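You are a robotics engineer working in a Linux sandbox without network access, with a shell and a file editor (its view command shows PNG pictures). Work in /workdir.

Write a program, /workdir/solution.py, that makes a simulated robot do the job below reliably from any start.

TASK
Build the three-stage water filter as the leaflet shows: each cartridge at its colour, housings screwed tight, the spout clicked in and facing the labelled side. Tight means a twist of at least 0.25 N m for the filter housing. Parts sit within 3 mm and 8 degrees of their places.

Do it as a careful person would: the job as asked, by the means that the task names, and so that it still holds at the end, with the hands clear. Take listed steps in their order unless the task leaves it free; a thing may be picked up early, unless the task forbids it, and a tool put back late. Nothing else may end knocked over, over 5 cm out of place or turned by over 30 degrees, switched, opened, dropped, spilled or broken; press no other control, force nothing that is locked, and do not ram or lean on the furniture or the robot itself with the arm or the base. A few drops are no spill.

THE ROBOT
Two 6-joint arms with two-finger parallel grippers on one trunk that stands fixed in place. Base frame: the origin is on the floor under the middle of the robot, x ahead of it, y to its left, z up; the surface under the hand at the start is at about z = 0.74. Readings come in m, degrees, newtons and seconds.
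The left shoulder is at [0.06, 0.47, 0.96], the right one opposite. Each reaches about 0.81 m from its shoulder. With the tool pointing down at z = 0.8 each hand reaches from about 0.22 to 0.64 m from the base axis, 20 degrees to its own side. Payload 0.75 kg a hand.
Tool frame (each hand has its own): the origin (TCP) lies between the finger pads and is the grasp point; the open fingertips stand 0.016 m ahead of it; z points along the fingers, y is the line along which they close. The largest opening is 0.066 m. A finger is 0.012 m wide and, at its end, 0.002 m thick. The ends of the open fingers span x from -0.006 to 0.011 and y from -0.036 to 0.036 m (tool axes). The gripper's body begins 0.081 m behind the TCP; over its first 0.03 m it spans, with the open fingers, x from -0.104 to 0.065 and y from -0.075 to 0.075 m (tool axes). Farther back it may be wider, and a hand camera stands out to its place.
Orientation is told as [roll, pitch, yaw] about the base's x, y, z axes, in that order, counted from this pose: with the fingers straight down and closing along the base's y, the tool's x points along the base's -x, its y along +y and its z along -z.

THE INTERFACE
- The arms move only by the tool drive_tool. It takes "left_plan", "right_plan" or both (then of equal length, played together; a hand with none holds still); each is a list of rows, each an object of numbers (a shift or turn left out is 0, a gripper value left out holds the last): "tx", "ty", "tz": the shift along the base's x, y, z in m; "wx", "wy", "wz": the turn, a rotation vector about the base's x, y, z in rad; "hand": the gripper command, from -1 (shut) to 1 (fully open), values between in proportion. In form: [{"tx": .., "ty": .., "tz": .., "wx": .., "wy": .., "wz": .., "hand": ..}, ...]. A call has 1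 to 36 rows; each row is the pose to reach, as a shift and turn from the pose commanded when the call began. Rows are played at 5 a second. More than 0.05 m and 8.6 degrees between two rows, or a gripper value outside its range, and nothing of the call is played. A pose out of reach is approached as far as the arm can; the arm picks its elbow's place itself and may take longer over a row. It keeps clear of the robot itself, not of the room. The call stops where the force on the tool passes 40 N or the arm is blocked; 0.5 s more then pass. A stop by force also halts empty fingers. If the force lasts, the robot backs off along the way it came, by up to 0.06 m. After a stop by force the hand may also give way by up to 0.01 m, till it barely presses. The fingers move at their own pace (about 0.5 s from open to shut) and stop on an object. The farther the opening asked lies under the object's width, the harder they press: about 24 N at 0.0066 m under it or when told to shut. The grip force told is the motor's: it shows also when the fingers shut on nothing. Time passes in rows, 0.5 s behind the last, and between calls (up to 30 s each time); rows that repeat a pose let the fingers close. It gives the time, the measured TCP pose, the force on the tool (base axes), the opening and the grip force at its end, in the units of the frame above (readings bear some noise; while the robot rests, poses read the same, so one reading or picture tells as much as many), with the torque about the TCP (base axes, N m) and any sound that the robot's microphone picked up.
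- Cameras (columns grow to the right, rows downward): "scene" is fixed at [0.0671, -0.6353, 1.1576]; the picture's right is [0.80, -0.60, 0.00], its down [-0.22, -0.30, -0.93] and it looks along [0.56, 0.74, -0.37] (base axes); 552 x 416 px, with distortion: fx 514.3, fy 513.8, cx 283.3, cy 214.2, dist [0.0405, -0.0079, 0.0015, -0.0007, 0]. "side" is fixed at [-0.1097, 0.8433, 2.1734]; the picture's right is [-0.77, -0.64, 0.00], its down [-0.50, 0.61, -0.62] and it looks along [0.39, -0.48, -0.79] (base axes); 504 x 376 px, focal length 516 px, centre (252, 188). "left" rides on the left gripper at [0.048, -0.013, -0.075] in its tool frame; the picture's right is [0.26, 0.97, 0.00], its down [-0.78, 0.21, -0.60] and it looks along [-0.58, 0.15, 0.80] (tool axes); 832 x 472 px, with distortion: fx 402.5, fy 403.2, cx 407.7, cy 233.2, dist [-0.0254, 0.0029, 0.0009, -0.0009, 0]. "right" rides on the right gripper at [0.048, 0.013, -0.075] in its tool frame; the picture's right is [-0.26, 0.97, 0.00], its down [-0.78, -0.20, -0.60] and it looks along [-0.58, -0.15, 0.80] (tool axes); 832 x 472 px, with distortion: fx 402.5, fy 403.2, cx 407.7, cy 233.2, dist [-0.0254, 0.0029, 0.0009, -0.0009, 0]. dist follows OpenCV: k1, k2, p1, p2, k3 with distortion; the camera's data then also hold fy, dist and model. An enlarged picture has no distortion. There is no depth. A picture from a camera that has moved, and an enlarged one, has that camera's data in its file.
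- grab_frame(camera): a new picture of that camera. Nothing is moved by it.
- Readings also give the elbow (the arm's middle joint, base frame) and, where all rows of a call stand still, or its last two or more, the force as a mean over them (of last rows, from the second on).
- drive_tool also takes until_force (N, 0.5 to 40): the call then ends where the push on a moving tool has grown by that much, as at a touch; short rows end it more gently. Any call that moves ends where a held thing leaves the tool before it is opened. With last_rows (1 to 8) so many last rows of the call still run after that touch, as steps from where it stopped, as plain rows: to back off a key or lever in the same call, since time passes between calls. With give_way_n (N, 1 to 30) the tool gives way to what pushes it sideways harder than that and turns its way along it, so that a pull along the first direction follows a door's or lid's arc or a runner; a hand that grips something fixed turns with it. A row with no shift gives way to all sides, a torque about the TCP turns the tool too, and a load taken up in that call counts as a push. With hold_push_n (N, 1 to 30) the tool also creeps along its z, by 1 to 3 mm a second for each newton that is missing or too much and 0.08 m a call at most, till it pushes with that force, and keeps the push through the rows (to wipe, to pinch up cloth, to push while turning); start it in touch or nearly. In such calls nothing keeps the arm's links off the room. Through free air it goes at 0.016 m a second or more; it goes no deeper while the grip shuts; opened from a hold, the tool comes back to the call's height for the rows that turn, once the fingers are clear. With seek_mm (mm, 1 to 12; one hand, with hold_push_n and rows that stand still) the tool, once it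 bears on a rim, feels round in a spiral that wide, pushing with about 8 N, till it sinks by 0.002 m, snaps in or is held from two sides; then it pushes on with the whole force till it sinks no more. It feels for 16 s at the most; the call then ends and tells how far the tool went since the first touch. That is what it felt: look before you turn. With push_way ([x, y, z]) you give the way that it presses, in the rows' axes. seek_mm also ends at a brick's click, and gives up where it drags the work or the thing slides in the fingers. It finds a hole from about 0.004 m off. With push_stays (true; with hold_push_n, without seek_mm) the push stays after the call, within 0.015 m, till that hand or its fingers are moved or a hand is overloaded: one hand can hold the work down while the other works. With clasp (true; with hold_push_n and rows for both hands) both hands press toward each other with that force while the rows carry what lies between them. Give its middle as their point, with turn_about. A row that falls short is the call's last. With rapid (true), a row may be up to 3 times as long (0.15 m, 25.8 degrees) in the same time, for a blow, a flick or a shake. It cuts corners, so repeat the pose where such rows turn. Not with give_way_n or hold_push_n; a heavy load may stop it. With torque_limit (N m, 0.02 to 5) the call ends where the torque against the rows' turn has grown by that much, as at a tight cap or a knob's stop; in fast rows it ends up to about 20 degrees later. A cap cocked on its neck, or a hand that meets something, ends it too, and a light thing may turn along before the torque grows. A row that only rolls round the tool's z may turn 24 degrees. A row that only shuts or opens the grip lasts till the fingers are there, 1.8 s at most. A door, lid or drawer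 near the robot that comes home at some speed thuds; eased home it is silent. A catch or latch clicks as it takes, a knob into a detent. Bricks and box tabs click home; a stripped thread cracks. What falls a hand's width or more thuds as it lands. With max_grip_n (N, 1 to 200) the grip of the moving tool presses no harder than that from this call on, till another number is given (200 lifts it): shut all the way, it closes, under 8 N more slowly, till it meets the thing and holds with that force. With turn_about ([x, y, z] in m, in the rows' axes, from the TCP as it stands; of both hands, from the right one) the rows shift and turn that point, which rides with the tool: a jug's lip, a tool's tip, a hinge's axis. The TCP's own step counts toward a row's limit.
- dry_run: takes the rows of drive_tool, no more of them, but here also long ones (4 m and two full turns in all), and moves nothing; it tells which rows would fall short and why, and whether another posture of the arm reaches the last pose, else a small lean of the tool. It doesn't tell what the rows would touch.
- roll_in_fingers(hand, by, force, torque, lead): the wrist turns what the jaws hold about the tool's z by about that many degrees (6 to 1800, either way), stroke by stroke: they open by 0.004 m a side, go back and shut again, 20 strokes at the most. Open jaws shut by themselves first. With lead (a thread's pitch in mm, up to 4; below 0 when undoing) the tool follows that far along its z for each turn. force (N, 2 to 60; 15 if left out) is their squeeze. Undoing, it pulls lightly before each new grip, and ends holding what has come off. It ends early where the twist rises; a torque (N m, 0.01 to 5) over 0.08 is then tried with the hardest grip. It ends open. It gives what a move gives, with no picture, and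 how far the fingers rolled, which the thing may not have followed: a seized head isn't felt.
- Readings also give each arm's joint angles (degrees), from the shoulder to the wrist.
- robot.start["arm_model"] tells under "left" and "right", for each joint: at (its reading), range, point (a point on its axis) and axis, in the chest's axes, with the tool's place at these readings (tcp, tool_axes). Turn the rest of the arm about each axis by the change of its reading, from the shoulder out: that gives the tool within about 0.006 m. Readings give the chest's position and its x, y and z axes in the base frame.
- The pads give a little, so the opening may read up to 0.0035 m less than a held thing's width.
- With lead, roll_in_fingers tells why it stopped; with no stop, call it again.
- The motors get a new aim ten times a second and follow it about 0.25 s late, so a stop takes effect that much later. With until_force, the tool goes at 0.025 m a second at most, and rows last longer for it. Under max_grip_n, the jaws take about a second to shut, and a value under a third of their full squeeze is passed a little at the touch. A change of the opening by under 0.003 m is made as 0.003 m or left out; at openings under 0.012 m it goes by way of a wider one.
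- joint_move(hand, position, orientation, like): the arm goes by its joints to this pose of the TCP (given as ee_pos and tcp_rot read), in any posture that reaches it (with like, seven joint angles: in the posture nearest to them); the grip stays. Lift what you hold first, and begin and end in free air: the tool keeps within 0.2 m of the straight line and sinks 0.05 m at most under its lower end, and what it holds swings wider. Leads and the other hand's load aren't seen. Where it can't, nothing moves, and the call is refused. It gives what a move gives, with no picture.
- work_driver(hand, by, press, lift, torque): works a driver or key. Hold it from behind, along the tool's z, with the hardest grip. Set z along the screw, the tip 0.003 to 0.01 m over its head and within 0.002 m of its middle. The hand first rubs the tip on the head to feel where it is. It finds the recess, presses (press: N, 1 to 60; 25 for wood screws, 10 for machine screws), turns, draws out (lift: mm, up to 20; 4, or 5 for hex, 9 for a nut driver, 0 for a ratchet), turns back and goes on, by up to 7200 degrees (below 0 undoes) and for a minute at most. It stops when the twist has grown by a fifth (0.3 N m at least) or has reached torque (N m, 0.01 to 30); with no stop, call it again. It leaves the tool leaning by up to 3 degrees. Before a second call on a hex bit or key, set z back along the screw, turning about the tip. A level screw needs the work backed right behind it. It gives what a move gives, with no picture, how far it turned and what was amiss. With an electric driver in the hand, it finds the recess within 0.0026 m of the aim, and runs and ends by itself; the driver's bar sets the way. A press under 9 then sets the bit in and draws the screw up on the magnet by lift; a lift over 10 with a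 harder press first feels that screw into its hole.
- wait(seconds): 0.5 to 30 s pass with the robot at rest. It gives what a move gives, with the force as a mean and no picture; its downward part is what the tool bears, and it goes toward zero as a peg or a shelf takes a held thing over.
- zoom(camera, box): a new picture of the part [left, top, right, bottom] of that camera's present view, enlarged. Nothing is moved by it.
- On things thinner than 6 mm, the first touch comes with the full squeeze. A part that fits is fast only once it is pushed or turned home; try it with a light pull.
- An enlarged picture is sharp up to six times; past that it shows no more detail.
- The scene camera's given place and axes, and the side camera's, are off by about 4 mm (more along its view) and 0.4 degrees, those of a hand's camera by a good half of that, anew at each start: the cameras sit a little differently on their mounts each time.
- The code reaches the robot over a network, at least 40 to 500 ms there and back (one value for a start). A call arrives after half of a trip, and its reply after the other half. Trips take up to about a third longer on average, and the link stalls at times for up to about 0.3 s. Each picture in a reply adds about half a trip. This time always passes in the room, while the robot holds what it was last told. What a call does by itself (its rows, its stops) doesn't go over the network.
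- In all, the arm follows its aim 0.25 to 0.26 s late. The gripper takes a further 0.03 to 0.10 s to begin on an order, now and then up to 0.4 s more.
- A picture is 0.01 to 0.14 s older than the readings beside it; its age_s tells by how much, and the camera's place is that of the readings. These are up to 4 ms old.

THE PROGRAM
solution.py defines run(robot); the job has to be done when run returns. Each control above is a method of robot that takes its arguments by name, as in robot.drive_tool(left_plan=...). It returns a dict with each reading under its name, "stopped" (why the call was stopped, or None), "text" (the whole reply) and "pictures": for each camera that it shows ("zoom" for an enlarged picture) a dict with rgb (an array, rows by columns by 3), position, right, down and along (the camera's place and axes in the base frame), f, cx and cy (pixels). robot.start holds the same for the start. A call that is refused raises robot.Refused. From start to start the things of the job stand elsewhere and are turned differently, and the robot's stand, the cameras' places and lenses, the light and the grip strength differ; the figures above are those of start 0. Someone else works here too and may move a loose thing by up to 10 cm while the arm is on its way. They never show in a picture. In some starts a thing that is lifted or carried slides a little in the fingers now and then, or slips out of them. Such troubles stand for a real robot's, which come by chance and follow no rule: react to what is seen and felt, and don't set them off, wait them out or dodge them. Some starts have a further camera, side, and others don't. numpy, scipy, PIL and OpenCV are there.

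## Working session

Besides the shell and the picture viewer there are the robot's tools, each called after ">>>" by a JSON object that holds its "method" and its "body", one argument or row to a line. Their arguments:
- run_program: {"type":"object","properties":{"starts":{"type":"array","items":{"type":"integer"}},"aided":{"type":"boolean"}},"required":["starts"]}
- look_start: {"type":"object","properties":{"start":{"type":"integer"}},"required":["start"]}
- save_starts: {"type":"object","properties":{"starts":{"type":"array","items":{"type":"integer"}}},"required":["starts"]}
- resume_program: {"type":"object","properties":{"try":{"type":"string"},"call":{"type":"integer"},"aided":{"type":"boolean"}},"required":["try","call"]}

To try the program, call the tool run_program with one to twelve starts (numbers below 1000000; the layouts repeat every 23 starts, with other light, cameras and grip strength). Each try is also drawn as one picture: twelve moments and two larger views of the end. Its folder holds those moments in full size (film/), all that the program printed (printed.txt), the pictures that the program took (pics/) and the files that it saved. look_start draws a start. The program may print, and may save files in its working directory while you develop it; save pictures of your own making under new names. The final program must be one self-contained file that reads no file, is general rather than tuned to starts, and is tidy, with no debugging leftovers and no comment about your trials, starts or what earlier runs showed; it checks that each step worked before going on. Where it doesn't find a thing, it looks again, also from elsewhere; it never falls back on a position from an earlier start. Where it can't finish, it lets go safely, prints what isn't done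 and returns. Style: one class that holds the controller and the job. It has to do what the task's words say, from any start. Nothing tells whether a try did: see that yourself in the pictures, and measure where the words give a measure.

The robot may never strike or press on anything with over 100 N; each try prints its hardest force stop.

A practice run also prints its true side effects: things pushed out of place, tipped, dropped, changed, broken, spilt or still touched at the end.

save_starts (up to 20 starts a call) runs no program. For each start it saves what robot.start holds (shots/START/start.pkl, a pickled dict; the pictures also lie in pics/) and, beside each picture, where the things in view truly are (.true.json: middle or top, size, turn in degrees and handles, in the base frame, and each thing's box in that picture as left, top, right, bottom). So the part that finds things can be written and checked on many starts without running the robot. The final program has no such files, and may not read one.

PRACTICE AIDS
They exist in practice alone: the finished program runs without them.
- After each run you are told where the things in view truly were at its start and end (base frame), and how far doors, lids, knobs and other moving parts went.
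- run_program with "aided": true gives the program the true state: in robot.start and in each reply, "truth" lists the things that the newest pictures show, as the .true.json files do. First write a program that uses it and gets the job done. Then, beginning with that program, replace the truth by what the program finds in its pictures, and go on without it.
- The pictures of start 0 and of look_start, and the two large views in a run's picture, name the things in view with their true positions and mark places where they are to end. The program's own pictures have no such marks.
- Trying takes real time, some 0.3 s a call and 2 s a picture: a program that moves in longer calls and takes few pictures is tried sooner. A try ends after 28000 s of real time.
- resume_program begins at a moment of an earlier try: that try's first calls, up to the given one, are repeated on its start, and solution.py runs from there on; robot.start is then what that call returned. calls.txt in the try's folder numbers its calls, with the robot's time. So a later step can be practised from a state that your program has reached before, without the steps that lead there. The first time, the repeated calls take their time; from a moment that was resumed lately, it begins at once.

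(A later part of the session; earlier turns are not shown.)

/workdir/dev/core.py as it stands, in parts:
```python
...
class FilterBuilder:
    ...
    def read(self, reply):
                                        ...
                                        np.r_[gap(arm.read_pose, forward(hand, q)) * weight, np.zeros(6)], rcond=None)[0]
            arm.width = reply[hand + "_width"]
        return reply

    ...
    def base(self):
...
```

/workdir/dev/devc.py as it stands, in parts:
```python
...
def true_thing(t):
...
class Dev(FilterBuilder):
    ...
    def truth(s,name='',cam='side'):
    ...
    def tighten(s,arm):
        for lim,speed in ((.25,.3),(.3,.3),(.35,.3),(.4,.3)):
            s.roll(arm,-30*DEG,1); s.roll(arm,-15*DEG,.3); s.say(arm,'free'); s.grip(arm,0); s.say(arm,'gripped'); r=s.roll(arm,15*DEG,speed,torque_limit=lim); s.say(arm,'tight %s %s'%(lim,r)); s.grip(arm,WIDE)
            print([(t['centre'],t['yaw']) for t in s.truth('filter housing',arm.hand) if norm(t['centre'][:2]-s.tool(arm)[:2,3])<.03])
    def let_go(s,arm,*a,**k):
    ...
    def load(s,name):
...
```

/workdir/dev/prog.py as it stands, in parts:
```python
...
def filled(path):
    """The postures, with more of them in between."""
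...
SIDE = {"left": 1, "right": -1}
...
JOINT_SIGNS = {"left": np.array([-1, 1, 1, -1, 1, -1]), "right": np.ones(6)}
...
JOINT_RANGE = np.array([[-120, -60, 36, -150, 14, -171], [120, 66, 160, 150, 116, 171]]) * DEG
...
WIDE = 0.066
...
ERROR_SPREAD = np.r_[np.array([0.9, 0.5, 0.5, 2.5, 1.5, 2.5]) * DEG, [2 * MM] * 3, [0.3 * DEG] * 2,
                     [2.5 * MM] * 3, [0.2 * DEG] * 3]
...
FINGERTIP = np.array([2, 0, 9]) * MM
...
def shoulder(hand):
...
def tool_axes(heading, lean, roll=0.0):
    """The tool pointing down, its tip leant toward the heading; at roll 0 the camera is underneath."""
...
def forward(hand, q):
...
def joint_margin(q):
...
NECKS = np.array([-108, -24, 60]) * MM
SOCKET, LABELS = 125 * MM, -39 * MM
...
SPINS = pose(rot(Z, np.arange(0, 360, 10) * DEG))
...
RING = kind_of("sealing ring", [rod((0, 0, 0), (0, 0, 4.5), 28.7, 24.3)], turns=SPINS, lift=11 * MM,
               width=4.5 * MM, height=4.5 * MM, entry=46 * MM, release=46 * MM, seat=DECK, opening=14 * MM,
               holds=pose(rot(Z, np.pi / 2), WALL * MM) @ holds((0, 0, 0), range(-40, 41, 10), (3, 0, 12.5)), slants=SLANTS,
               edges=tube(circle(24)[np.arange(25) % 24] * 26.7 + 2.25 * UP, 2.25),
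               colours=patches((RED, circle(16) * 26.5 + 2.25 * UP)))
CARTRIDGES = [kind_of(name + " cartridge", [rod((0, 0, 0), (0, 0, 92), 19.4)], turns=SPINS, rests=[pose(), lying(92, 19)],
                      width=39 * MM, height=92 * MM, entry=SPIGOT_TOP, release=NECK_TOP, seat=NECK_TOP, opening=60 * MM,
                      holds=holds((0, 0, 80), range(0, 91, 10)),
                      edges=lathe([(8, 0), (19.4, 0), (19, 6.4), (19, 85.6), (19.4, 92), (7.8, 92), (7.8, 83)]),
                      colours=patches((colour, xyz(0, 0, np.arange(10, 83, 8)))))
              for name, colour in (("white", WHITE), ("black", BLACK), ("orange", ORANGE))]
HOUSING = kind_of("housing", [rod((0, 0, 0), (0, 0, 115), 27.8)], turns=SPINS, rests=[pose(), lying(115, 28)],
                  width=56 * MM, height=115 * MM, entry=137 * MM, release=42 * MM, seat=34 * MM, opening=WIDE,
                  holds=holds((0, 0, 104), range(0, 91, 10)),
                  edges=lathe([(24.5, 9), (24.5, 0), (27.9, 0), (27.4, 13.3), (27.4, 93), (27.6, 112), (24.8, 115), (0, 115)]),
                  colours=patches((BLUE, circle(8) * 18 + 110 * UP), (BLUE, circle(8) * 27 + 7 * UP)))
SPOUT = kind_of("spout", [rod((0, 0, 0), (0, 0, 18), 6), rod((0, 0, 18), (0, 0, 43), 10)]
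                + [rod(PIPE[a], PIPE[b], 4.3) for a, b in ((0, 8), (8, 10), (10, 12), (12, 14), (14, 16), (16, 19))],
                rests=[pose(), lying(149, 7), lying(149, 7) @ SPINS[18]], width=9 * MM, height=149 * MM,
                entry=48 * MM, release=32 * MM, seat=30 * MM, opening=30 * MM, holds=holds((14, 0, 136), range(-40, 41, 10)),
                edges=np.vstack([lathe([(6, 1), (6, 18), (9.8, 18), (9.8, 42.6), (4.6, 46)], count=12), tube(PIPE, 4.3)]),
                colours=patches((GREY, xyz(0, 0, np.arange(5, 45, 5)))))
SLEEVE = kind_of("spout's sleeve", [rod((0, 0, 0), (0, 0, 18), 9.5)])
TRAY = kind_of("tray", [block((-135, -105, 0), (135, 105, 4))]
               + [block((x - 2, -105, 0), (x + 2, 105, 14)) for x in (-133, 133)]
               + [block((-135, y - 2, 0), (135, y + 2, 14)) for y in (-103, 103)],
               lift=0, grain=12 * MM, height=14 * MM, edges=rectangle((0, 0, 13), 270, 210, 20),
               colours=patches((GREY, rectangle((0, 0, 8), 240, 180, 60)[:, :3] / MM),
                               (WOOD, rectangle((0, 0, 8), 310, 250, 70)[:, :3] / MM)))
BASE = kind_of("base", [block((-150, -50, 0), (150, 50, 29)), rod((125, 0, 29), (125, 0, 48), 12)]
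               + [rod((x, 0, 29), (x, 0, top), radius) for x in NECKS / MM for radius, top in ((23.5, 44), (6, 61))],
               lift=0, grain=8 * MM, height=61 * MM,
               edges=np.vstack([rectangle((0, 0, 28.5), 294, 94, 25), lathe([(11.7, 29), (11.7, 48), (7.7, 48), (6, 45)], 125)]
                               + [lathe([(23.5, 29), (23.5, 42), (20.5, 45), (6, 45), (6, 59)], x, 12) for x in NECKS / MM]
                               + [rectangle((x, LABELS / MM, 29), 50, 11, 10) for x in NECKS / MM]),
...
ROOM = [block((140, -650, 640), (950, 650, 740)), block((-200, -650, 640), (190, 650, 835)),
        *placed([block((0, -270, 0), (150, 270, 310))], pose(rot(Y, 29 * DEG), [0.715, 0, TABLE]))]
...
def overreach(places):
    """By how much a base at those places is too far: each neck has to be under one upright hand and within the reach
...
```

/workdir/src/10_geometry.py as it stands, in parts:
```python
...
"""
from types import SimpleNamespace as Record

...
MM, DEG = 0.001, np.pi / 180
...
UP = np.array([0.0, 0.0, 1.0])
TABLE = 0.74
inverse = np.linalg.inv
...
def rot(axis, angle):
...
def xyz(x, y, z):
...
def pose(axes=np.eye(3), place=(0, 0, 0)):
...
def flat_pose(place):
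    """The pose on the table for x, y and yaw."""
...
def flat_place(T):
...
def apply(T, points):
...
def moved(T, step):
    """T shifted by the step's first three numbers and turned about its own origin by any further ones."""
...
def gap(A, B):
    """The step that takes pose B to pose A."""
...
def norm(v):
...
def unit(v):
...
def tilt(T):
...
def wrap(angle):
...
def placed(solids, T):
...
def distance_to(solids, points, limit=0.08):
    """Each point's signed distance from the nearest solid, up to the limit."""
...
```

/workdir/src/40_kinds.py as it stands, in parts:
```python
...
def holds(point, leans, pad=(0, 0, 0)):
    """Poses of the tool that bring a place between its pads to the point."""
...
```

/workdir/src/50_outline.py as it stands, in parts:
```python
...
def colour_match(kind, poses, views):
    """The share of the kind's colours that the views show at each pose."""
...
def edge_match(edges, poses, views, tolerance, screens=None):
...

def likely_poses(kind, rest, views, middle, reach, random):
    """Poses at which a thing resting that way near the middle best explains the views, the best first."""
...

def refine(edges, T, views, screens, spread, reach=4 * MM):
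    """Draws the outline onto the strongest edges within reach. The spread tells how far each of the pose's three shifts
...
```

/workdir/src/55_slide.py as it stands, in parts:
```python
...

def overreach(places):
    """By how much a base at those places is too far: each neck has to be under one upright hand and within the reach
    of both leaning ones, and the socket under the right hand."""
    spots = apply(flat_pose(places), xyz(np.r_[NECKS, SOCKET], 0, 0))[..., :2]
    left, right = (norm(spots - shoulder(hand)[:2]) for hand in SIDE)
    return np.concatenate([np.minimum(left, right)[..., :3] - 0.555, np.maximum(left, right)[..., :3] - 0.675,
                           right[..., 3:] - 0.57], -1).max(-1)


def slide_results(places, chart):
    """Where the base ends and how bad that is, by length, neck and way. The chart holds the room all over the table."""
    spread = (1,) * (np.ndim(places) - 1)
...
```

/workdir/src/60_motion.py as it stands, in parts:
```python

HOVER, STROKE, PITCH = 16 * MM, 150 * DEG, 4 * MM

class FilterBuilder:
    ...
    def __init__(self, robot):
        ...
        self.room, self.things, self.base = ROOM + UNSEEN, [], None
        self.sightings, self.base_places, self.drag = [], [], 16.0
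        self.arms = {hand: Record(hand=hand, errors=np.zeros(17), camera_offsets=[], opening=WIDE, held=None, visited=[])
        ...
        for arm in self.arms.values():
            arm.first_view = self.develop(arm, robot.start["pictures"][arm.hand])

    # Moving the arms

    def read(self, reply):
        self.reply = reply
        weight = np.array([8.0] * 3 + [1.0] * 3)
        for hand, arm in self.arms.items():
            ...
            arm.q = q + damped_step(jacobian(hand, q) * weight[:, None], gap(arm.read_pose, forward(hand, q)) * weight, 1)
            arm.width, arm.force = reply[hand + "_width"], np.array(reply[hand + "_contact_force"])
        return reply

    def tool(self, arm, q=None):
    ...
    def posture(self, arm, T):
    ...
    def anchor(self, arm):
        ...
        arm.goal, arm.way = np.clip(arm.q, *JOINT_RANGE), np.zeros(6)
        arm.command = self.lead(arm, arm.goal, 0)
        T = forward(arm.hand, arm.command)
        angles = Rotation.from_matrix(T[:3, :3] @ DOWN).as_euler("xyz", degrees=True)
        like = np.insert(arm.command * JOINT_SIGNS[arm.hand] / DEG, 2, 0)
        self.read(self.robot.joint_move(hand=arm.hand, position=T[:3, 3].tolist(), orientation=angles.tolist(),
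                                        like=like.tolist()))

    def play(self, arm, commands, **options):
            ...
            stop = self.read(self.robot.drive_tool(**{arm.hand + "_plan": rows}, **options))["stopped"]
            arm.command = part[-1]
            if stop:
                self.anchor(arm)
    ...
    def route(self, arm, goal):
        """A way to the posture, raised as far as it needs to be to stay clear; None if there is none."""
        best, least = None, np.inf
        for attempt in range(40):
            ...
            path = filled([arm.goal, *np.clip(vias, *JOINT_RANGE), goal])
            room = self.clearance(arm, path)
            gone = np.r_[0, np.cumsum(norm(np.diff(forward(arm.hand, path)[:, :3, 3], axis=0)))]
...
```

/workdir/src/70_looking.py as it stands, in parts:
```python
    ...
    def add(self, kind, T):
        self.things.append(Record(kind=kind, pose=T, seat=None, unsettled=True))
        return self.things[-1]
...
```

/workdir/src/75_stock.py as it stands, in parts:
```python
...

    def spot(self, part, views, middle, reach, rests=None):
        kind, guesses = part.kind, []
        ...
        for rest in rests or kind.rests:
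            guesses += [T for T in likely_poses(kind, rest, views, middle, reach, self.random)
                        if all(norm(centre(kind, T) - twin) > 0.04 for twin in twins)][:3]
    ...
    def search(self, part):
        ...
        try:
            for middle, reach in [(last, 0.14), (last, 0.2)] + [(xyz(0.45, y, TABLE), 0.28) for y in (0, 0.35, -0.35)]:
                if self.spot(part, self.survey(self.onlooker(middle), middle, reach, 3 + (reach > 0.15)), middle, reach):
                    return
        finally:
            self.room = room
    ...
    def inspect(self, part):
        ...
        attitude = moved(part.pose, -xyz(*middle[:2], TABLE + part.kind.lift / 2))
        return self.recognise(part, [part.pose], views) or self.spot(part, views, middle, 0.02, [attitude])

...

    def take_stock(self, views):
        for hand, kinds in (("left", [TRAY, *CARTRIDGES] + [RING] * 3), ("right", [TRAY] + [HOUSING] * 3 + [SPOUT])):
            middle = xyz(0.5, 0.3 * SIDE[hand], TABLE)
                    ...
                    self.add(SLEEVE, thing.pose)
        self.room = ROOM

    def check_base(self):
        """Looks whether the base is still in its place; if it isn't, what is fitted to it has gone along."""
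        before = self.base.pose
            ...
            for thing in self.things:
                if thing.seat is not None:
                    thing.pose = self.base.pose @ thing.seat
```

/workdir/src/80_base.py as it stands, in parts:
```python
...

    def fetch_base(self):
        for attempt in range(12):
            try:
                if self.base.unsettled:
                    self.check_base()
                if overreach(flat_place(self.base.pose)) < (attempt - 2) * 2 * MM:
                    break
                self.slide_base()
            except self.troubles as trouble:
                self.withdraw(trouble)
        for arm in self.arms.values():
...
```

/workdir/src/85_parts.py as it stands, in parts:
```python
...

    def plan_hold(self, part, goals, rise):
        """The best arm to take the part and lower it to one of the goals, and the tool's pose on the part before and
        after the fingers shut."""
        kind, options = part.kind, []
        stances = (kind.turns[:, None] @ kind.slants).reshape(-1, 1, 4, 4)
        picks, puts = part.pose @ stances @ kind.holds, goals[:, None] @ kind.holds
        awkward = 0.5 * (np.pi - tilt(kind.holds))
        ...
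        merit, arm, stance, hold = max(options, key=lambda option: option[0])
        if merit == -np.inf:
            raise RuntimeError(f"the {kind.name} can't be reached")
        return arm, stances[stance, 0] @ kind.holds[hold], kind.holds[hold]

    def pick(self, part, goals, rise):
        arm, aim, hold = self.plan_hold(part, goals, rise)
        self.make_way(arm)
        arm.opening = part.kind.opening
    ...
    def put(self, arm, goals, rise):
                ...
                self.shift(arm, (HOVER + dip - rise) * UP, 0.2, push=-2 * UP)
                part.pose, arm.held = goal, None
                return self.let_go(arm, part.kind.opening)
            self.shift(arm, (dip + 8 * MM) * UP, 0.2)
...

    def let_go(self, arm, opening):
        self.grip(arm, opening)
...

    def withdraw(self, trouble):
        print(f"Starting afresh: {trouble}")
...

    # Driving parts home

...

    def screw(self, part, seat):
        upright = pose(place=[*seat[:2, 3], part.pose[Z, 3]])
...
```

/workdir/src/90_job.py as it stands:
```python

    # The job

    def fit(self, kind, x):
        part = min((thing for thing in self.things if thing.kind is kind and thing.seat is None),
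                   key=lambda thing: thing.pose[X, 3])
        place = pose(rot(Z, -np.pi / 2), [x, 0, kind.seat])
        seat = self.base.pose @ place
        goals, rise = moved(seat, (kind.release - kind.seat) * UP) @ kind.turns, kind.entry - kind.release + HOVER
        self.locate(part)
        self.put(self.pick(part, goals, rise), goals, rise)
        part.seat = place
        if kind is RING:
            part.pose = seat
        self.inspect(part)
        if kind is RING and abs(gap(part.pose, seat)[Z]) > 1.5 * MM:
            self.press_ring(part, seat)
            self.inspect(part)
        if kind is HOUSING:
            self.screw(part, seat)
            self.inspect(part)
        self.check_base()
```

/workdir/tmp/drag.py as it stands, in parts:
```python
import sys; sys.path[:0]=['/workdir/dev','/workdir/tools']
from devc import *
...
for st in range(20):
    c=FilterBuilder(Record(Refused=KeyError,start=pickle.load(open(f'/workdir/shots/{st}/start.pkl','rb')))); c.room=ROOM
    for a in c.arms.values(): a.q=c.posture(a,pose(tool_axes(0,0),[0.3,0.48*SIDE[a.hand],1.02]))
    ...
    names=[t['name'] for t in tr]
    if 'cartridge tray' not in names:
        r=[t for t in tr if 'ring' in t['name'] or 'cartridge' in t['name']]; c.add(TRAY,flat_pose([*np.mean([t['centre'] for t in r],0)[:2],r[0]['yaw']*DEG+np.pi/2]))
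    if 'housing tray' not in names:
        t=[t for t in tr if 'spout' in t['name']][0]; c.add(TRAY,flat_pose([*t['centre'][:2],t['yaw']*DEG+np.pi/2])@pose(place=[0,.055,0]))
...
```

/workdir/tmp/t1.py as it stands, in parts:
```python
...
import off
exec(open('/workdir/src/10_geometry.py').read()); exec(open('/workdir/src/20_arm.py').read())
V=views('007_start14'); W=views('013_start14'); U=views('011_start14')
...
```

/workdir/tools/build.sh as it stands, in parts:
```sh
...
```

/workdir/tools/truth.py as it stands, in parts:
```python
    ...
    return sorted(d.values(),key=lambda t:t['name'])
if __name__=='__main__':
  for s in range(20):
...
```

```bash
cd /workdir && cat > tmp/e.py <<'E'
import sys; sys.path.insert(0,'tools')
from sub import *
sub('src/10_geometry.py','from types import','from contextlib import suppress\nfrom types import')
between('src/50_outline.py','def likely_poses','def refine','''def likely_poses(kind, rest, views, middle, reach, askew, random):
    """Poses at which a thing resting that way near the middle best explains the views, the best first. A thing that is
    askew may lie on or against others."""
    lift, sway = (0.05, 0.5) if askew else (kind.lift, 0)
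    count = int((reach / kind.grain) ** 2 * (3 if kind.turns is SPINS and tilt(rest) < 0.5 else 25) + 1000) * (1 + 7 * askew)
    spots = np.sqrt(random.random((count, 1))) * reach * rot(Z, random.uniform(0, 7, count))[:, :2, X] + middle[:2]
    guesses = np.c_[spots, random.uniform([-np.pi, 0, -sway / 2, -sway / 2], [np.pi, lift, sway / 2, sway / 2], (count, 4))]
    for fineness in (1, 0.8, 0.6, 0.45, 0.33, 0.25):
        upset = np.pad(guesses[:, 3:].clip([0, -sway, -sway], [lift, sway, sway]), ((0, 0), (2, 1)))
        poses = moved(flat_pose(guesses[:, :3]), upset) @ rest
        colour = np.concatenate([colour_match(kind, part, views) for part in np.array_split(poses, len(poses) // 4000 + 1)])
        kept = np.argsort(-colour)[:np.clip(len(poses) // 6, 2500, 12000)]
        edges = kind.edges[::len(kind.edges) // int(25 / fineness) + 1]
        score = (0.2 + colour[kept]) * np.concatenate([edge_match(edges, poses[part], views, kind.grain * fineness)
                                                       for part in np.array_split(kept, len(kept) // 2000 + 1)])
        kept = kept[np.argsort(-score)]
        firsts = np.unique(np.round(guesses[kept, :2] / (1.5 * kind.grain)), axis=0, return_index=True)[1]
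        kept = kept[np.sort(firsts)[:int(100 * fineness)]]
        jitter = random.normal(size=(24, len(kept), 6)) * fineness * [kind.grain / 2, kind.grain / 2, 0.15, 3 * MM, 0.12, 0.12]
        guesses = np.vstack([guesses[kept], *(guesses[kept] + jitter)])
    return poses[kept]


''')
sub('src/75_stock.py','def spot(self, part, views, middle, reach, rests=None):','def spot(self, part, views, middle, reach, askew=False, rests=None):',
 'middle, reach, self.random)','middle, reach, askew, self.random)',
 '''            for middle, reach in [(last, 0.14), (last, 0.2)] + [(xyz(0.45, y, TABLE), 0.28) for y in (0, 0.35, -0.35)]:
                if self.spot(part, self.survey(self.onlooker(middle), middle, reach, 3 + (reach > 0.15)), middle, reach):
''','''            for middle, reach in [(last, 0.14), (last, 0.2)] + [(xyz(0.45, y, TABLE), 0.28) for y in (0, 0.35, -0.35)]:
                views = self.survey(self.onlooker(middle), middle, reach, 3 + (reach > 0.15))
                if any(self.spot(part, views, middle, reach, askew) for askew in (False, True)):
''','0.02, [attitude])','0.02, rests=[attitude])')
sub('src/60_motion.py','self.sightings, self.base_places, self.drag = [], [], 16.0','self.sightings, self.base_places, self.drag, self.snapped = [], [], 16.0, False',
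'''        self.reply = reply
''','''        self.snapped |= "snap" in str(reply.get("heard"))
''','''            arm.width, arm.force = reply[hand + "_width"], np.array(reply[hand + "_contact_force"])
''','''            arm.width = reply[hand + "_width"]
''','''        arm.command = self.lead(arm, arm.goal, 0)
        T = forward(arm.hand, arm.command)
''','''        command = self.lead(arm, arm.goal, 0)
        T = forward(arm.hand, command)
''','''        like = np.insert(arm.command * JOINT_SIGNS[arm.hand] / DEG, 2, 0)
        self.read(self.robot.joint_move(hand=arm.hand, position=T[:3, 3].tolist(), orientation=angles.tolist(),
                                        like=like.tolist()))
''','''        like = np.insert(command * JOINT_SIGNS[arm.hand] / DEG, 2, 0)
        with suppress(self.robot.Refused):
            self.read(self.robot.joint_move(hand=arm.hand, position=T[:3, 3].tolist(), orientation=angles.tolist(),
                                            like=like.tolist()))
            arm.command = command
''','            arm.command = part[-1]\n','            arm.command = arm.q if stop else part[-1]\n',
'''robot.start["pictures"][arm.hand])
''','''robot.start["pictures"][arm.hand])
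            arm.command = arm.q
''')
sub('src/70_looking.py','Record(kind=kind, pose=T, seat=None, unsettled=True)','Record(kind=kind, pose=T, fitted=False, fast=kind not in (HOUSING, SPOUT), unsettled=True)'.replace('kind not in (HOUSING, SPOUT)','False'))
sub('src/75_stock.py','''                if thing.seat is not None:
                    thing.pose = self.base.pose @ thing.seat''','''                if thing.fitted:
                    thing.pose = self.base.pose @ inverse(before) @ thing.pose''')
between('src/85_parts.py','    def withdraw','    # Driving','''    def withdraw(self):
        """Takes an empty hand off whatever it may touch."""
        for arm in self.arms.values():
            self.anchor(arm)
            if not arm.held and self.clearance(arm, arm.q) < 8 * MM:
                with suppress(*self.troubles):
                    self.let_go(arm, min(arm.width + 16 * MM, WIDE))

''')
between('src/85_parts.py','    def screw',None,'''    def stroke(self, arm, seat, span, speed, limit):
        """Takes a new grip on a housing's cap and turns it; whether the twist rose to the limit."""
        self.roll(arm, -span, 1)
        self.settle(arm, pose(self.tool(arm, arm.goal)[:3, :3], [*seat[:2, 3], self.tool(arm)[Z, 3]]))
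        self.grip(arm, 0)
        if abs(arm.width - HOUSING.width) > 6 * MM:
            raise RuntimeError("the fingers missed the housing's cap")
        reached = self.roll(arm, span, speed, PITCH, torque_limit=limit)
        self.grip(arm, WIDE)
        return reached

    def screw(self, part, seat):
        """Runs the housing down its thread and tightens it; whether it took more than the twist that is asked."""
        arm, _ = self.approach(part, pose(place=[*seat[:2, 3], part.pose[Z, 3]]) @ SPINS @ HOUSING.holds[0], WIDE)
        self.shift(arm, -0.04 * UP, 0.3)
        tight = (any(self.stroke(arm, seat, 150 * DEG, 0.8, 0.15) for _ in range(5))
                 and any(self.stroke(arm, seat, 20 * DEG, 0.3, limit) for limit in (0.4, 0.4, 0.35, 0.3)))
        part.pose = seat
        self.let_go(arm, WIDE)
        return tight

    def click(self, part):
        """Presses on the spout's bend toward its foot, harder and harder; whether it was heard to snap in."""
        crest = part.pose @ pose(rot(Z, np.pi / 2), [37 * MM, 0, SPOUT.height])
        tools = crest @ holds((0, 0, 0), range(-30, 31, 10), (3, 0, 16))
        arm, _ = self.approach(part, tools, 20 * MM, np.pi - tilt(tools))
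        self.shift(arm, -0.04 * UP, 0.15)
        way = unit(apply(part.pose, 18 * MM * UP) - crest[:3, 3])
        for force in range(8, 49, 4):
            if not self.snapped:
                self.follow(arm, [arm.goal], 0.1, push=force * way)
        self.shift(arm, 0.04 * UP, 0.2)
        return self.snapped
''')
sub('src/60_motion.py','HOVER, STROKE, PITCH = 16 * MM, 150 * DEG, 4 * MM','HOVER, PITCH = 16 * MM, 4 * MM')
between('src/80_base.py','    def fetch_base',None,'''    def fetch_base(self):
        """Slides the base once if it has to be; whether it is within reach. Less will do the more slides it has taken."""
        if overreach(flat_place(self.base.pose)) > (len(self.base_places) - 3) * 2 * MM:
            self.slide_base()
            return False
        for arm in self.arms.values():
            self.make_way(arm)
            self.study_base(arm, 4)
        return True
''')
open('src/90_job.py','w').write('''
    # The job

    def fit(self, part, x):
        """Takes the next step with the part, going by where it is seen; whether it is home at x along the base."""
        kind, arm = part.kind, next((arm for arm in self.arms.values() if arm.held), None)
        if not arm:
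            self.locate(part)
        seat = self.base.pose @ pose(rot(Z, -np.pi / 2), [x, 0, kind.seat])
        miss, play = gap(part.pose, seat), kind.release - kind.seat
        part.fitted = (not arm and norm(miss[:2]) < 6 * MM and abs(miss[Z]) < play + 6 * MM
                       and (kind is not SPOUT or abs(miss[5]) < 6 * DEG))
        if not part.fitted:
            goals, rise = moved(seat, play * UP) @ kind.turns, kind.entry - kind.release + HOVER
            self.put(arm or self.pick(part, goals, rise), goals, rise)
            part.fitted = True
            if kind is RING:
                part.pose = seat
        elif kind is RING and miss[Z] > 2.2 * MM:
            self.press_ring(part, seat)
        elif kind is HOUSING and (miss[Z] > 2.5 * MM or not part.fast):
            part.fast = self.screw(part, seat)
        elif kind is SPOUT and not self.snapped:
            self.click(part)
        else:
            return miss[Z] < 2.5 * MM
        return False

    def persist(self, step, *arguments):
        """Repeats the step till it is done. After any trouble the hands withdraw, and the base is looked at again."""
        upset = False
        for _ in range(14):
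            try:
                if upset:
                    self.withdraw()
                    if self.room is ROOM:
                        self.check_base()
                upset = False
                if step(*arguments):
                    return True
            except self.troubles as trouble:
                print(f"Trying again, since {trouble}.")
                upset = True
        return False

    def build(self):
        """Does the steps in the leaflet's order; gives those that aren't done."""
        steps = [(RING, x) for x in NECKS] + [*zip(CARTRIDGES, NECKS)] + [(HOUSING, x) for x in NECKS] + [(SPOUT, SOCKET)]
        if self.persist(self.take_stock) and self.persist(self.fetch_base):
            while steps:
                kind, x = steps[0]
                part = min((thing for thing in self.things if thing.kind is kind and not thing.fitted),
                           key=lambda thing: thing.pose[X, 3])
                if not self.persist(self.fit, part, x):
                    break
                steps.pop(0)
        return steps

    def run(self):
        for kind, x in self.build():
            print(f"Not done: the {kind.name}" + (f" of stage {list(NECKS).index(x) + 1}." if x in NECKS else "."))
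        self.withdraw()
        for arm in self.arms.values():
            with suppress(*self.troubles):
                self.park(arm)


def run(robot):
    FilterBuilder(robot).run()
''')
sub('src/75_stock.py','''    def take_stock(self, views):
''','''    def take_stock(self):
        self.things, self.base, self.sightings, self.base_places = [], None, [], []
        views = self.explore()
''','''        self.room = ROOM

''','''        self.room = ROOM
        return True

''')
E
python3 tmp/e.py && tools/build.sh && cat > dev/fake.py <<'E'
"""kinematic dry run of the whole job; vision replaced by belief"""
import sys; sys.path[:0]=['/workdir/dev','/workdir/tools']
from devc import *
from truth import truth
class Fake(FilterBuilder):
    def __init__(s,st,seed=0):
        super().__init__(Record(Refused=KeyError,start=pickle.load(open(f'/workdir/shots/{st}/start.pkl','rb')))); s.room=ROOM; s.out=[]; s.rows=0; s.calls=0; s.random=np.random.default_rng(seed)
        for a in s.arms.values():
            if seed: a.errors=s.random.normal(size=17)*ERROR_SPREAD
            a.q=s.posture(a,pose(tool_axes(0,0),[0.3,0.48*SIDE[a.hand],1.02])); s.anchor(a)
        tr=truth(st)
        for t in tr:
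            th=s.add(*true_thing(t))
            if th.kind is BASE: s.base=th; th.unsettled=False; s.base_places=[flat_place(th.pose)]
            if th.kind is RING: th.bar=rot(Z,t['yaw']*DEG+np.pi/2)[:,Y]
            if th.kind is SPOUT: s.add(SLEEVE,th.pose)
        names=[t['name'] for t in tr]; r=[t for t in tr if 'ring' in t['name'] or 'filter cartridge' in t['name']]
        if 'cartridge tray' not in names: s.add(TRAY,flat_pose([*np.mean([t['centre'] for t in r],0)[:2],r[0]['yaw']*DEG+np.pi/2]))
        if 'housing tray' not in names:
            t=[t for t in tr if 'spout' in t['name']][0]; s.add(TRAY,flat_pose([*t['centre'][:2],t['yaw']*DEG+np.pi/2])@pose(place=[0,.055,0]))
    def anchor(s,a): a.goal=a.command=a.q; a.way=np.zeros(6)
    def play(s,a,commands,**o):
        a.q=a.goal; a.command=commands[-1]; s.rows+=len(commands); s.calls+=1
        if a.opening: a.width=a.opening
        elif not a.held:
            t=min(s.things,key=lambda t:distance_to(placed(t.kind.solids,t.pose),apply(s.tool(a),FINGERTIP))+(t.kind is TRAY)); a.width=getattr(t.kind,'width',.046)
        if 'torque_limit' in o: raise RuntimeError('torque')
    def look(s,a,points=None): return None
    def recognise(s,part,guesses,*a,**k): part.pose=guesses[0]; return True
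    def note_base(s,v):
        if s.base.unsettled: s.base_places.append(0)
        s.base.unsettled=False; return True
    def take_stock(s): return True
    def confirm_base(s,*a): pass
    def plan_slide(s):
        arm,T,pull=plan=super().plan_slide(); p=flat_place(s.base.pose); n=apply(inverse(s.base.pose)@T,FINGERTIP)[0]
        for i in range(20):
            lever=n*rot(Z,p[2])[:2,0]; d=pull[:2]/20; sw=(lever[0]*d[1]-lever[1]*d[0])/(.11**2+n*n)
            p=np.r_[p[:2]+lever+d-n*rot(Z,p[2]+sw)[:2,0],p[2]+sw]
        s.next=flat_pose(p+s.random.normal(size=3)*[.003,.003,.03]); s.out.append('.'); return plan
    def study_base(s,arm,n):
        if hasattr(s,'next'): s.base.pose=s.next
        super().study_base(arm,min(n,1))
    def plan_hold(s,part,*a):
        arm,aim,h=r=super().plan_hold(part,*a); s.out.append(' %s%s%s%.0f/%.0f'%(part.kind.name[0] if part.kind is not RING else 'r','L' if tilt(part.pose)>1 else '',arm.hand[0].upper(),180-tilt(part.pose@aim)/DEG,180-tilt(h)/DEG)); return r
if __name__=='__main__':
    seed=int(sys.argv[1])
    for st in map(int,sys.argv[2:]):
        c=Fake(st,seed); t0=time.time(); prog.print=lambda m:c.out.append(' !'+m.replace('Trying again, since ','')) if not c.out or m[-20:] not in c.out[-1] else None
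        try: c.run()
        except ValueError as e: c.out.append(' ValueError %s'%e)
        print(st,np.round(flat_place(c.base.pose)*[1000,1000,1/DEG]),''.join(c.out).split(' !Not')[0],'| %d calls %.0fs cpu %.0f'%(c.calls,c.rows/5+c.calls*.8,time.time()-t0),flush=True)
E
export OMP_NUM_THREADS=1; (python3 dev/fake.py 0 0 1 2 3 4 5 6 7 8 9 > tmp/f1.txt 2>&1 &); python3 dev/fake.py 0 10 11 12 13 14 15 16 17 18 19 > tmp/f2.txt 2>&1; sleep 20; cat tmp/f1.txt tmp/f2.txt | cut -c1-300
```

```text
0 [ 342.    7. -121.] ..... rL0/0 rL0/0 rL10/0 wL10/10 bL0/0 oL10/10 hLR41/50 hR20/20 hR30/30 sR10/10 | 444 calls 1208s cpu 11
1 [340.  34. -73.] ... rL0/0 rL0/0 rL10/0 wL10/10 bL0/0 oL10/10 hLR31/60 hR20/20 hR30/30 sR0/0 | 431 calls 1193s cpu 10
2 [377. -12. 146.] ........... rL30/30 rL0/0 rL10/0 wL40/40 bL20/20 oL0/0 hLR40/50 hR10/10 hR30/30 !the spout can't be reached. | 321 calls 1076s cpu 16
3 [360. -19. 140.] ..... rL30/30 rL0/0 rL10/0 wL40/40 bL20/20 oL0/0 hLR20/70 hR10/10 hR20/20 !the spout can't be reached. | 276 calls 977s cpu 13
4 [ 342.  -44. -104.] .. rL0/0 rL0/0 rL14/10 wL10/10 bL10/10 oL20/20 hR30/30 hR10/10 hR30/30 sR0/0 | 420 calls 1128s cpu 10
5 [367. -36. -42.] ... rL0/0 rL0/0 rL28/20 wL10/10 bL10/10 oL30/30 hLR20/70 hR10/10 hR20/20 sR0/0 | 428 calls 1166s cpu 11
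6 [334.  15. -65.] .... rL0/0 rL0/0 rL10/0 wL10/10 bL0/0 oL10/10 hLR31/60 hR20/20 hR30/30 sR0/0 | 438 calls 1249s cpu 11
7 [349. -20. 145.] ..... rL30/30 rL0/0 rL0/0 wL30/30 bL10/10 oL0/0 !the housing can't be reached. | 187 calls 683s cpu 12
8 [346. -29. -62.] .. rL0/0 rL0/0 rL28/20 wL20/20 bL0/0 oL30/30 hR20/20 hR10/10 hR20/20 sR0/0 | 421 calls 1150s cpu 10
9 [278. -65.  88.] ..... rL30/30 rL0/0 rL10/0 wL40/40 bL20/20 oL0/0 hLR40/50 hR0/0 hR20/20 !the spout can't be reached. | 279 calls 1038s cpu 14
10 [341. -51. -81.] ... rL0/0 rL0/0 rL36/20 wL10/10 bL10/10 oL30/30 hLR40/50 hR0/0 hR20/20 sR0/0 | 429 calls 1165s cpu 10
11 [330.  21. -65.] ... rL0/0 rL0/0 rL0/0 wL10/10 bL0/0 oL10/10 hLR40/50 hR20/20 hR30/30 sR0/0 | 431 calls 1200s cpu 10
12 [ 321.   10. -114.] ..... rL0/0 rL0/0 rL0/0 wL10/10 bL0/0 oL10/10 hLR40/50 hR20/20 hR30/30 sR0/0 | 443 calls 1216s cpu 11
13 [353.  24. -74.] ... rL0/0 rL0/0 rL0/0 wL10/10 bL0/0 oL10/10 hR40/40 hR20/20 hR20/20 sR0/0 | 429 calls 1177s cpu 10
14 [ 352.  -38. -128.] .. rL0/0 rL0/0 rL14/10 wL10/10 bL10/10 oL20/20 hLR40/50 hR10/10 hR30/30 sR10/10 | 421 calls 1141s cpu 10
15 [363. -44. -46.] .... rL0/0 rL0/0 rL36/20 wL20/20 bL10/10 oL30/30 hLR40/50 hR10/10 hR10/10 sR0/0 | 436 calls 1201s cpu 11
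16 [285.  13. -92.] ....... rL0/0 rL0/0 rL0/0 wL10/10 bL0/0 oL10/10 hLR40/50 hR10/10 hR30/30 sR10/10 | 459 calls 1229s cpu 14
17 [358.   1. -62.] .. rL0/0 rL0/0 rL14/10 wL20/20 bL0/0 oL20/20 hR30/30 hR20/20 hR20/20 sR0/0 | 423 calls 1153s cpu 10
18 [365.   8. -85.] .. rL0/0 rL0/0 rL10/0 wL20/20 bL0/0 oL20/20 hLR51/40 !there is no clear way for the arm. | 117 calls 344s cpu 8
19 [345. -33. -49.] ... rL0/0 rL0/0 rL36/20 wL20/20 bL0/0 oL30/30 hLR40/50 hR10/10 hR30/30 sR0/0 | 429 calls 1152s cpu 10
```

```bash
cd /workdir && cat > tmp/d.py <<'E'
import sys; sys.path[:0]=['/workdir/dev','/workdir/tools']
from fake import *
class F(Fake):
    def travel(s,arm,T):
        try: super().travel(arm,T)
        except RuntimeError:
            g=s.posture(arm,T); print(arm.hand,arm.held and arm.held.kind.name,arm.goal/DEG,g/DEG,T[:3,3])
            for r in (0,10,20,30):
                ends=np.array([arm.goal,g]); vias=ends+r*DEG*np.array([[0,-1,0,0,np.cos(q[3]),0] for q in ends]); path=filled([arm.goal,*np.clip(vias,*JOINT_RANGE),g])
                print(r,np.round(s.clearance(arm,path)*1000).astype(int)[::2])
            sys.exit()
F(18).run()
E
python3 tmp/d.py
```

```text
right housing [-6.82 46.59 81.38 40.5  86.79 54.37] [ 60.43  37.88  54.07  11.95  49.53 -18.78] [0.36 0.12 1.  ]
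0 [  5  -4 -15 -15 -14 -22  -5   4   1  20  16  19  17   9   8   7  -9  -8  -2  18]
10 [ 5 -7 -2 12  8 27 40 37 40 40 40 40 40 40 29 26 31 35 40 40 40 40 40 40 32]
20 [ 5 -7 -1 17 40 40 40 40 40 40 40 40 40 40 40 40 40 40 40 40 40 40 40 40 40 40 40 40 40 33]
30 [ 5 -7  3 24 40 40 40 40 40 40 40 40 40 40 40 40 40 40 40 40 40 40 40 40 40 40 40 40 40 40 40 40 40 35]
```

```bash
cd /workdir && cat > tmp/e.py <<'E'
import sys; sys.path.insert(0,'tools')
from sub import *
between('src/60_motion.py','        best, least = None','            room = self.clearance(arm, path)','''        ends, best, least = np.array([arm.goal, goal]), None, np.inf
        for attempt in range(60):
            out = self.random.normal(UP, 0.25, (2, 3)) * self.random.uniform(0, 3 * MM * attempt, (2, 1))
            near = self.posture(arm, moved(self.tool(arm, ends), out))
            near = np.where(joint_margin(near)[:, None] > 0, near, ends)
            rise = self.random.uniform(0.2, 1, (2, 1)) * min(attempt, 35) * DEG
            high = np.clip(near + rise * np.array([[0, -1, 0, 0, np.cos(q[3]), 0] for q in near]), *JOINT_RANGE)
            path = filled([arm.goal, near[0], *high, near[1], goal])
''')
between('src/55_slide.py','def overreach','def slide_results','''def overreach(places):
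    """By how much a base at those places is too far: each neck has to be under one upright hand and within the reach
    of both leaning ones, and the socket under the right hand. That is easy only with the labels toward the robot."""
    spots = apply(flat_pose(places), xyz(np.r_[NECKS, SOCKET], 0, 0))[..., :2]
    left, right = (norm(spots - shoulder(hand)[:2]) for hand in SIDE)
    turned = np.maximum(abs(wrap(np.asarray(places)[..., 2] + np.pi / 2)) - 45 * DEG, 0)
    return np.concatenate([np.minimum(left, right)[..., :3] - 0.555, np.maximum(left, right)[..., :3] - 0.675,
                           right[..., 3:] - 0.545], -1).max(-1) + 0.08 * turned


''')
sub('src/80_base.py','(len(self.base_places) - 3) * 2 * MM','(len(self.base_places) - 10) * MM')
sub('src/85_parts.py','''    def plan_hold(self, part, goals, rise):
        """The best arm to take the part and lower it to one of the goals, and the tool's pose on the part before and
        after the fingers shut."""''','''    def plan_hold(self, part, start, goals, rise):
        """The best arm to take the part from the start and lower it to one of the goals, and the tool's pose on the part
        before and after the fingers shut; None if no grip serves at both ends."""''',
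 'picks, puts = part.pose @ stances','picks, puts = start @ stances',
 '''        if merit == -np.inf:
            raise RuntimeError(f"the {kind.name} can't be reached")
        return arm, stances[stance, 0] @ kind.holds[hold], kind.holds[hold]

    def pick(self, part, goals, rise):
        arm, aim, hold = self.plan_hold(part, goals, rise)
''','''        return (arm, stances[stance, 0] @ kind.holds[hold], kind.holds[hold]) if merit > -np.inf else None

    def resting_places(self, part):
        """Poses in which the part would have room on the table."""
        spots = flat_pose(self.random.uniform([0.28, -0.52, -np.pi], [0.56, 0.52, np.pi], (400, 3)))
        room = distance_to(self.obstacles(self.arms["left"], [part], alone=True)[1:], apply(spots, 12 * MM * UP), 0.1)
        rests = np.array(part.kind.rests[1:] if part.kind is SPOUT else part.kind.rests)
        return spots[np.argsort(-room)[:60]] @ self.random.choice(rests, 60)

    def stopovers(self, part, goals, rise):
        """Resting places from which the part could be taken to one of the goals."""
        places = [*islice((T for T in self.resting_places(part) if self.plan_hold(part, T, goals, rise)), 12)]
        if not places:
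            raise RuntimeError(f"the {part.kind.name}'s place can't be reached")
        return np.vstack([T @ part.kind.turns for T in places])

    def carry(self, part, goals, rise):
        """Takes the part to one of the goals or, if the grip has to be changed for that, to a stopover."""
        arm, places = self.holder(), None
        if not arm:
            plan = self.plan_hold(part, part.pose, goals, rise)
            if not plan:
                places = self.stopovers(part, goals, rise)
                plan = self.plan_hold(part, part.pose, places, HOVER)
            if not plan:
                raise RuntimeError(f"the {part.kind.name} can't be reached")
            arm = self.pick(part, *plan)
        if self.ease(arm, goals @ inverse(arm.grasp), rise * UP, part.kind.opening, ()).max() > 0:
            self.put(arm, goals, rise)
        else:
            self.measure_held(arm)
            self.set_down(arm, self.stopovers(part, goals, rise) if places is None else places)

    def holder(self):
        return next((arm for arm in self.arms.values() if arm.held), None)

    def pick(self, part, arm, aim, hold):
''','''                part.pose, arm.held = goal, None
''','''                part.pose, arm.held = moved(goal, (RING.seat - RING.release) * UP) if part.kind is RING else goal, None
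''','''    def let_go(''','''    def set_down(self, arm, places):
        part, tools = arm.held, places @ inverse(arm.grasp)
        T = tools[np.argmax(self.ease(arm, tools, HOVER * UP, part.kind.opening, ()) - 2 * abs(tools[:, Z, Y]))]
        self.travel(arm, moved(T, HOVER * UP))
        self.shift(arm, -HOVER * UP, 0.1, push=-2 * UP)
        part.pose, arm.held = T @ arm.grasp, None
        self.let_go(arm, part.kind.opening)

    def let_go(''')
sub('src/10_geometry.py','from types import','from itertools import islice\nfrom types import')
sub('src/90_job.py','''        kind, arm = part.kind, next((arm for arm in self.arms.values() if arm.held), None)
        if not arm:''','''        kind, held = part.kind, self.holder()
        if not held:''','(not arm and','(not held and','''            goals, rise = moved(seat, play * UP) @ kind.turns, kind.entry - kind.release + HOVER
            self.put(arm or self.pick(part, goals, rise), goals, rise)
            part.fitted = True
            if kind is RING:
                part.pose = seat
''','''            self.carry(part, moved(seat, play * UP) @ kind.turns, kind.entry - kind.release + HOVER)
''','range(14)','range(18)','''        self.withdraw()
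        for arm in self.arms.values():
            with suppress(*self.troubles):
''','''        self.withdraw()
        for arm in self.arms.values():
            with suppress(*self.troubles):
                if arm.held:
                    self.set_down(arm, self.resting_places(arm.held))
''')
sub('dev/fake.py','''    def plan_hold(s,part,*a):
        arm,aim,h=r=super().plan_hold(part,*a); s.out''','''    def set_down(s,arm,p): part=arm.held; super().set_down(arm,p); s.out.append(' down%s t%.0f'%(part.pose[:2,3],tilt(part.pose)/DEG))
    def pick(s,part,arm,aim,h):
        s.out''','; return r\n','; return super().pick(part,arm,aim,h)\n')
E
python3 tmp/e.py && tools/build.sh; cat > tools/fake.sh <<'E'
#!/bin/bash
cd /workdir; export OMP_NUM_THREADS=1; python3 dev/fake.py $1 0 1 2 3 4 5 6 7 8 9 > tmp/f1.txt 2>&1 & python3 dev/fake.py $1 10 11 12 13 14 15 16 17 18 19 > tmp/f2.txt 2>&1; wait; cat tmp/f1.txt tmp/f2.txt | sed 's/  */ /g' | cut -c1-260
E
chmod +x tools/fake.sh; tools/fake.sh 1
```

```text
0 [ 326. 3. -112.] ...... rL0/0 rL0/0 rL10/0 wL10/10 bL0/0 oL10/10 hLR41/50 hR20/20 hR30/30 sR10/10 | 516 calls 1387s cpu 13
1 [346. 30. -71.] ... rL0/0 rL0/0 rL10/0 wL10/10 bL0/0 oL10/10 hLR31/60 hR20/20 hR30/30 sR0/0 | 495 calls 1327s cpu 11
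2 [ 325. -2. -111.] ........ rL0/0 rL0/0 rL10/0 wL20/20 bL0/0 oL10/10 hLR40/50 hR20/20 hR30/30 sR0/0 | 528 calls 1412s cpu 14
3 [ 332. 2. -109.] .... rL0/0 rL0/0 rL10/0 wL20/20 bL0/0 oL10/10 hLR40/50 hR20/20 hR20/20 sR0/0 | 501 calls 1307s cpu 11
4 [ 344. -50. -105.] .. rL0/0 rL0/0 rL28/20 wL20/20 bL10/10 oL30/30 hR30/30 hR10/10 hR30/30 sR0/0 | 484 calls 1232s cpu 11
5 [369. -39. -44.] ... rL0/0 rL0/0 rL28/20 wL10/10 bL10/10 oL30/30 hLR20/70 hR10/10 hR20/20 sR0/0 | 492 calls 1298s cpu 11
6 [323. 32. -74.] .... rL0/0 rL0/0 rL10/0 wL10/10 bL0/0 oL10/10 hLR31/60 hR20/20 hR30/30 sR0/0 | 502 calls 1332s cpu 12
7 [344. 3. -57.] ....... rL0/0 rL0/0 rL0/0 wL10/10 bL0/0 oL20/20 !the housing can't be reached. | 220 calls 804s cpu 85
8 [347. -3. -70.] .. rL0/0 rL0/0 rL14/10 wL20/20 bL0/0 oL20/20 hR30/30 hR20/20 hR20/20 sR0/0 | 487 calls 1321s cpu 11
9 [352. -42. -62.] ...... rL0/0 rL0/0 rL28/20 wL20/20 bL10/10 oL30/30 hLR30/60 hR10/10 hR20/20 sR0/0 | 515 calls 1354s cpu 13
10 [309. -78. -97.] ... rL0/0 rL0/0 rL36/20 wL10/10 bL10/10 oL30/30 hLR40/50 hR0/0 hR20/20 sR0/0 | 495 calls 1309s cpu 11
11 [327. 31. -72.] ... rL0/0 rL0/0 rL0/0 wL10/10 bL0/0 oL10/10 hLR40/50 hR20/20 hR30/30 sR0/0 | 495 calls 1348s cpu 11
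12 [ 328. -58. -114.] ...... rL0/0 rL0/0 rL22/20 wL10/10 bL10/10 oL30/30 hLR40/50 hR10/10 hR30/30 sR0/0 | 518 calls 1361s cpu 12
13 [330. 15. -87.] ... rL0/0 rL0/0 rL0/0 wL10/10 bL0/0 oL10/10 hR40/40 hR20/20 hR20/20 sR0/0 | 495 calls 1290s cpu 11
14 [ 314. -3. -109.] ... rL0/0 rL0/0 rL10/0 wL10/10 bL0/0 oL10/10 hLR40/50 hR10/10 hR30/30 sR10/10 | 494 calls 1288s cpu 11
15 [358. -41. -54.] .... rL0/0 rL0/0 rL36/20 wL20/20 bL10/10 oL30/30 hLR40/50 hR10/10 hR10/10 sR0/0 | 500 calls 1350s cpu 12
16 [332. 32. -69.] ...... rL0/0 rL0/0 rL0/0 wL10/10 bL0/0 oL10/10 hLR40/50 hR20/20 hR30/30 sR10/10 | 516 calls 1380s cpu 13
17 [361. -0. -62.] .. rL0/0 rL0/0 rL14/10 wL20/20 bL0/0 oL20/20 hR30/30 hR20/20 hR20/20 sR0/0 | 487 calls 1296s cpu 10
18 [ 358. -58. -106.] .. rL0/0 rL0/0 rL28/20 wL20/20 bL10/10 oL30/30 hLR61/30 !there is no clear way for the arm. hR10/10 hR20/20 sR0/0 | 489 calls 1280s cpu 15
19 [355. -38. -65.] .... rL0/0 rL0/0 rL36/20 wL30/30 bL10/10 oL30/30 hLR40/50 hR10/10 hR30/30 sR0/0 | 500 calls 1329s cpu 11
```

```bash
cd /workdir && cat > tmp/e.py <<'E'
import sys; sys.path.insert(0,'tools')
from sub import *
sub('src/90_job.py','key=lambda thing: thing.pose[X, 3])','key=lambda thing: (tilt(thing.pose) > 1, thing.pose[X, 3]))')
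E
python3 tmp/e.py && tools/build.sh; tools/fake.sh 2 | sed 's/ rL.*oL[0-9/]*//'
```

```text
0 [ 317. 14. -108.] ..... hR40/40 hR30/30 hLR10/80 sR10/10 | 509 calls 1353s cpu 13
1 [338. 31. -69.] .... hR40/40 hR30/30 hLR30/60 sR0/0 | 502 calls 1349s cpu 12
2 [ 332. -1. -117.] ........ hR40/40 hR30/30 hLR40/50 sR0/0 | 530 calls 1416s cpu 13
3 [ 340. -42. -114.] .... hR30/30 hR20/20 hLR40/50 sR0/0 | 499 calls 1280s cpu 11
4 [ 343. -47. -104.] .. hR30/30 hR10/10 hR30/30 sR0/0 | 484 calls 1225s cpu 10
5 [339. -56. -67.] .... hR20/20 hR20/20 hLR0/90 sR0/0 | 499 calls 1319s cpu 12
6 [347. 8. -66.] .... hR30/30 hR30/30 hLR30/60 sR0/0 | 502 calls 1350s cpu 11
7 [335. 15. -61.] ....... hR30/30 hR20/20 hLR10/90 sR0/0 | 524 calls 1409s cpu 13
8 [347. -1. -67.] .. hR30/30 hR20/20 hR20/20 sR0/0 | 487 calls 1310s cpu 10
9 [326. -54. -73.] ...... hR20/20 hR20/20 hLR40/50 sR0/0 | 513 calls 1351s cpu 13
10 [304. -16. -96.] ... hR30/30 hR20/20 hLR40/50 sR0/0 | 495 calls 1264s cpu 11
11 [326. 36. -70.] ... hR40/40 hR30/30 hLR60/30 sR0/0 | 495 calls 1358s cpu 12
12 [307. 20. -99.] ...... hR40/40 hR30/30 hLR40/50 sR0/0 | 516 calls 1355s cpu 13
13 [345. 18. -71.] ... hR40/40 hR20/20 hR20/20 sR0/0 | 493 calls 1318s cpu 11
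14 [ 319. 4. -106.] ... hR40/40 hR30/30 hLR40/50 sR10/10 | 494 calls 1288s cpu 11
15 [372. -38. -46.] .... hR20/20 hR10/10 hLR40/50 sR0/0 | 500 calls 1341s cpu 12
16 [315. 45. -75.] ...... hR40/40 hR30/30 hLR40/50 sR10/10 | 516 calls 1433s cpu 13
17 [349. 4. -61.] .. hR30/30 hR20/20 hR20/20 sR0/0 | 487 calls 1267s cpu 11
18 [ 359. -59. -104.] .. hR30/30 hR20/20 hLR61/30 sR0/0 | 487 calls 1260s cpu 11
19 [349. -35. -61.] .... hR20/20 hR30/30 hLR40/50 sR0/0 | 500 calls 1321s cpu 12
```

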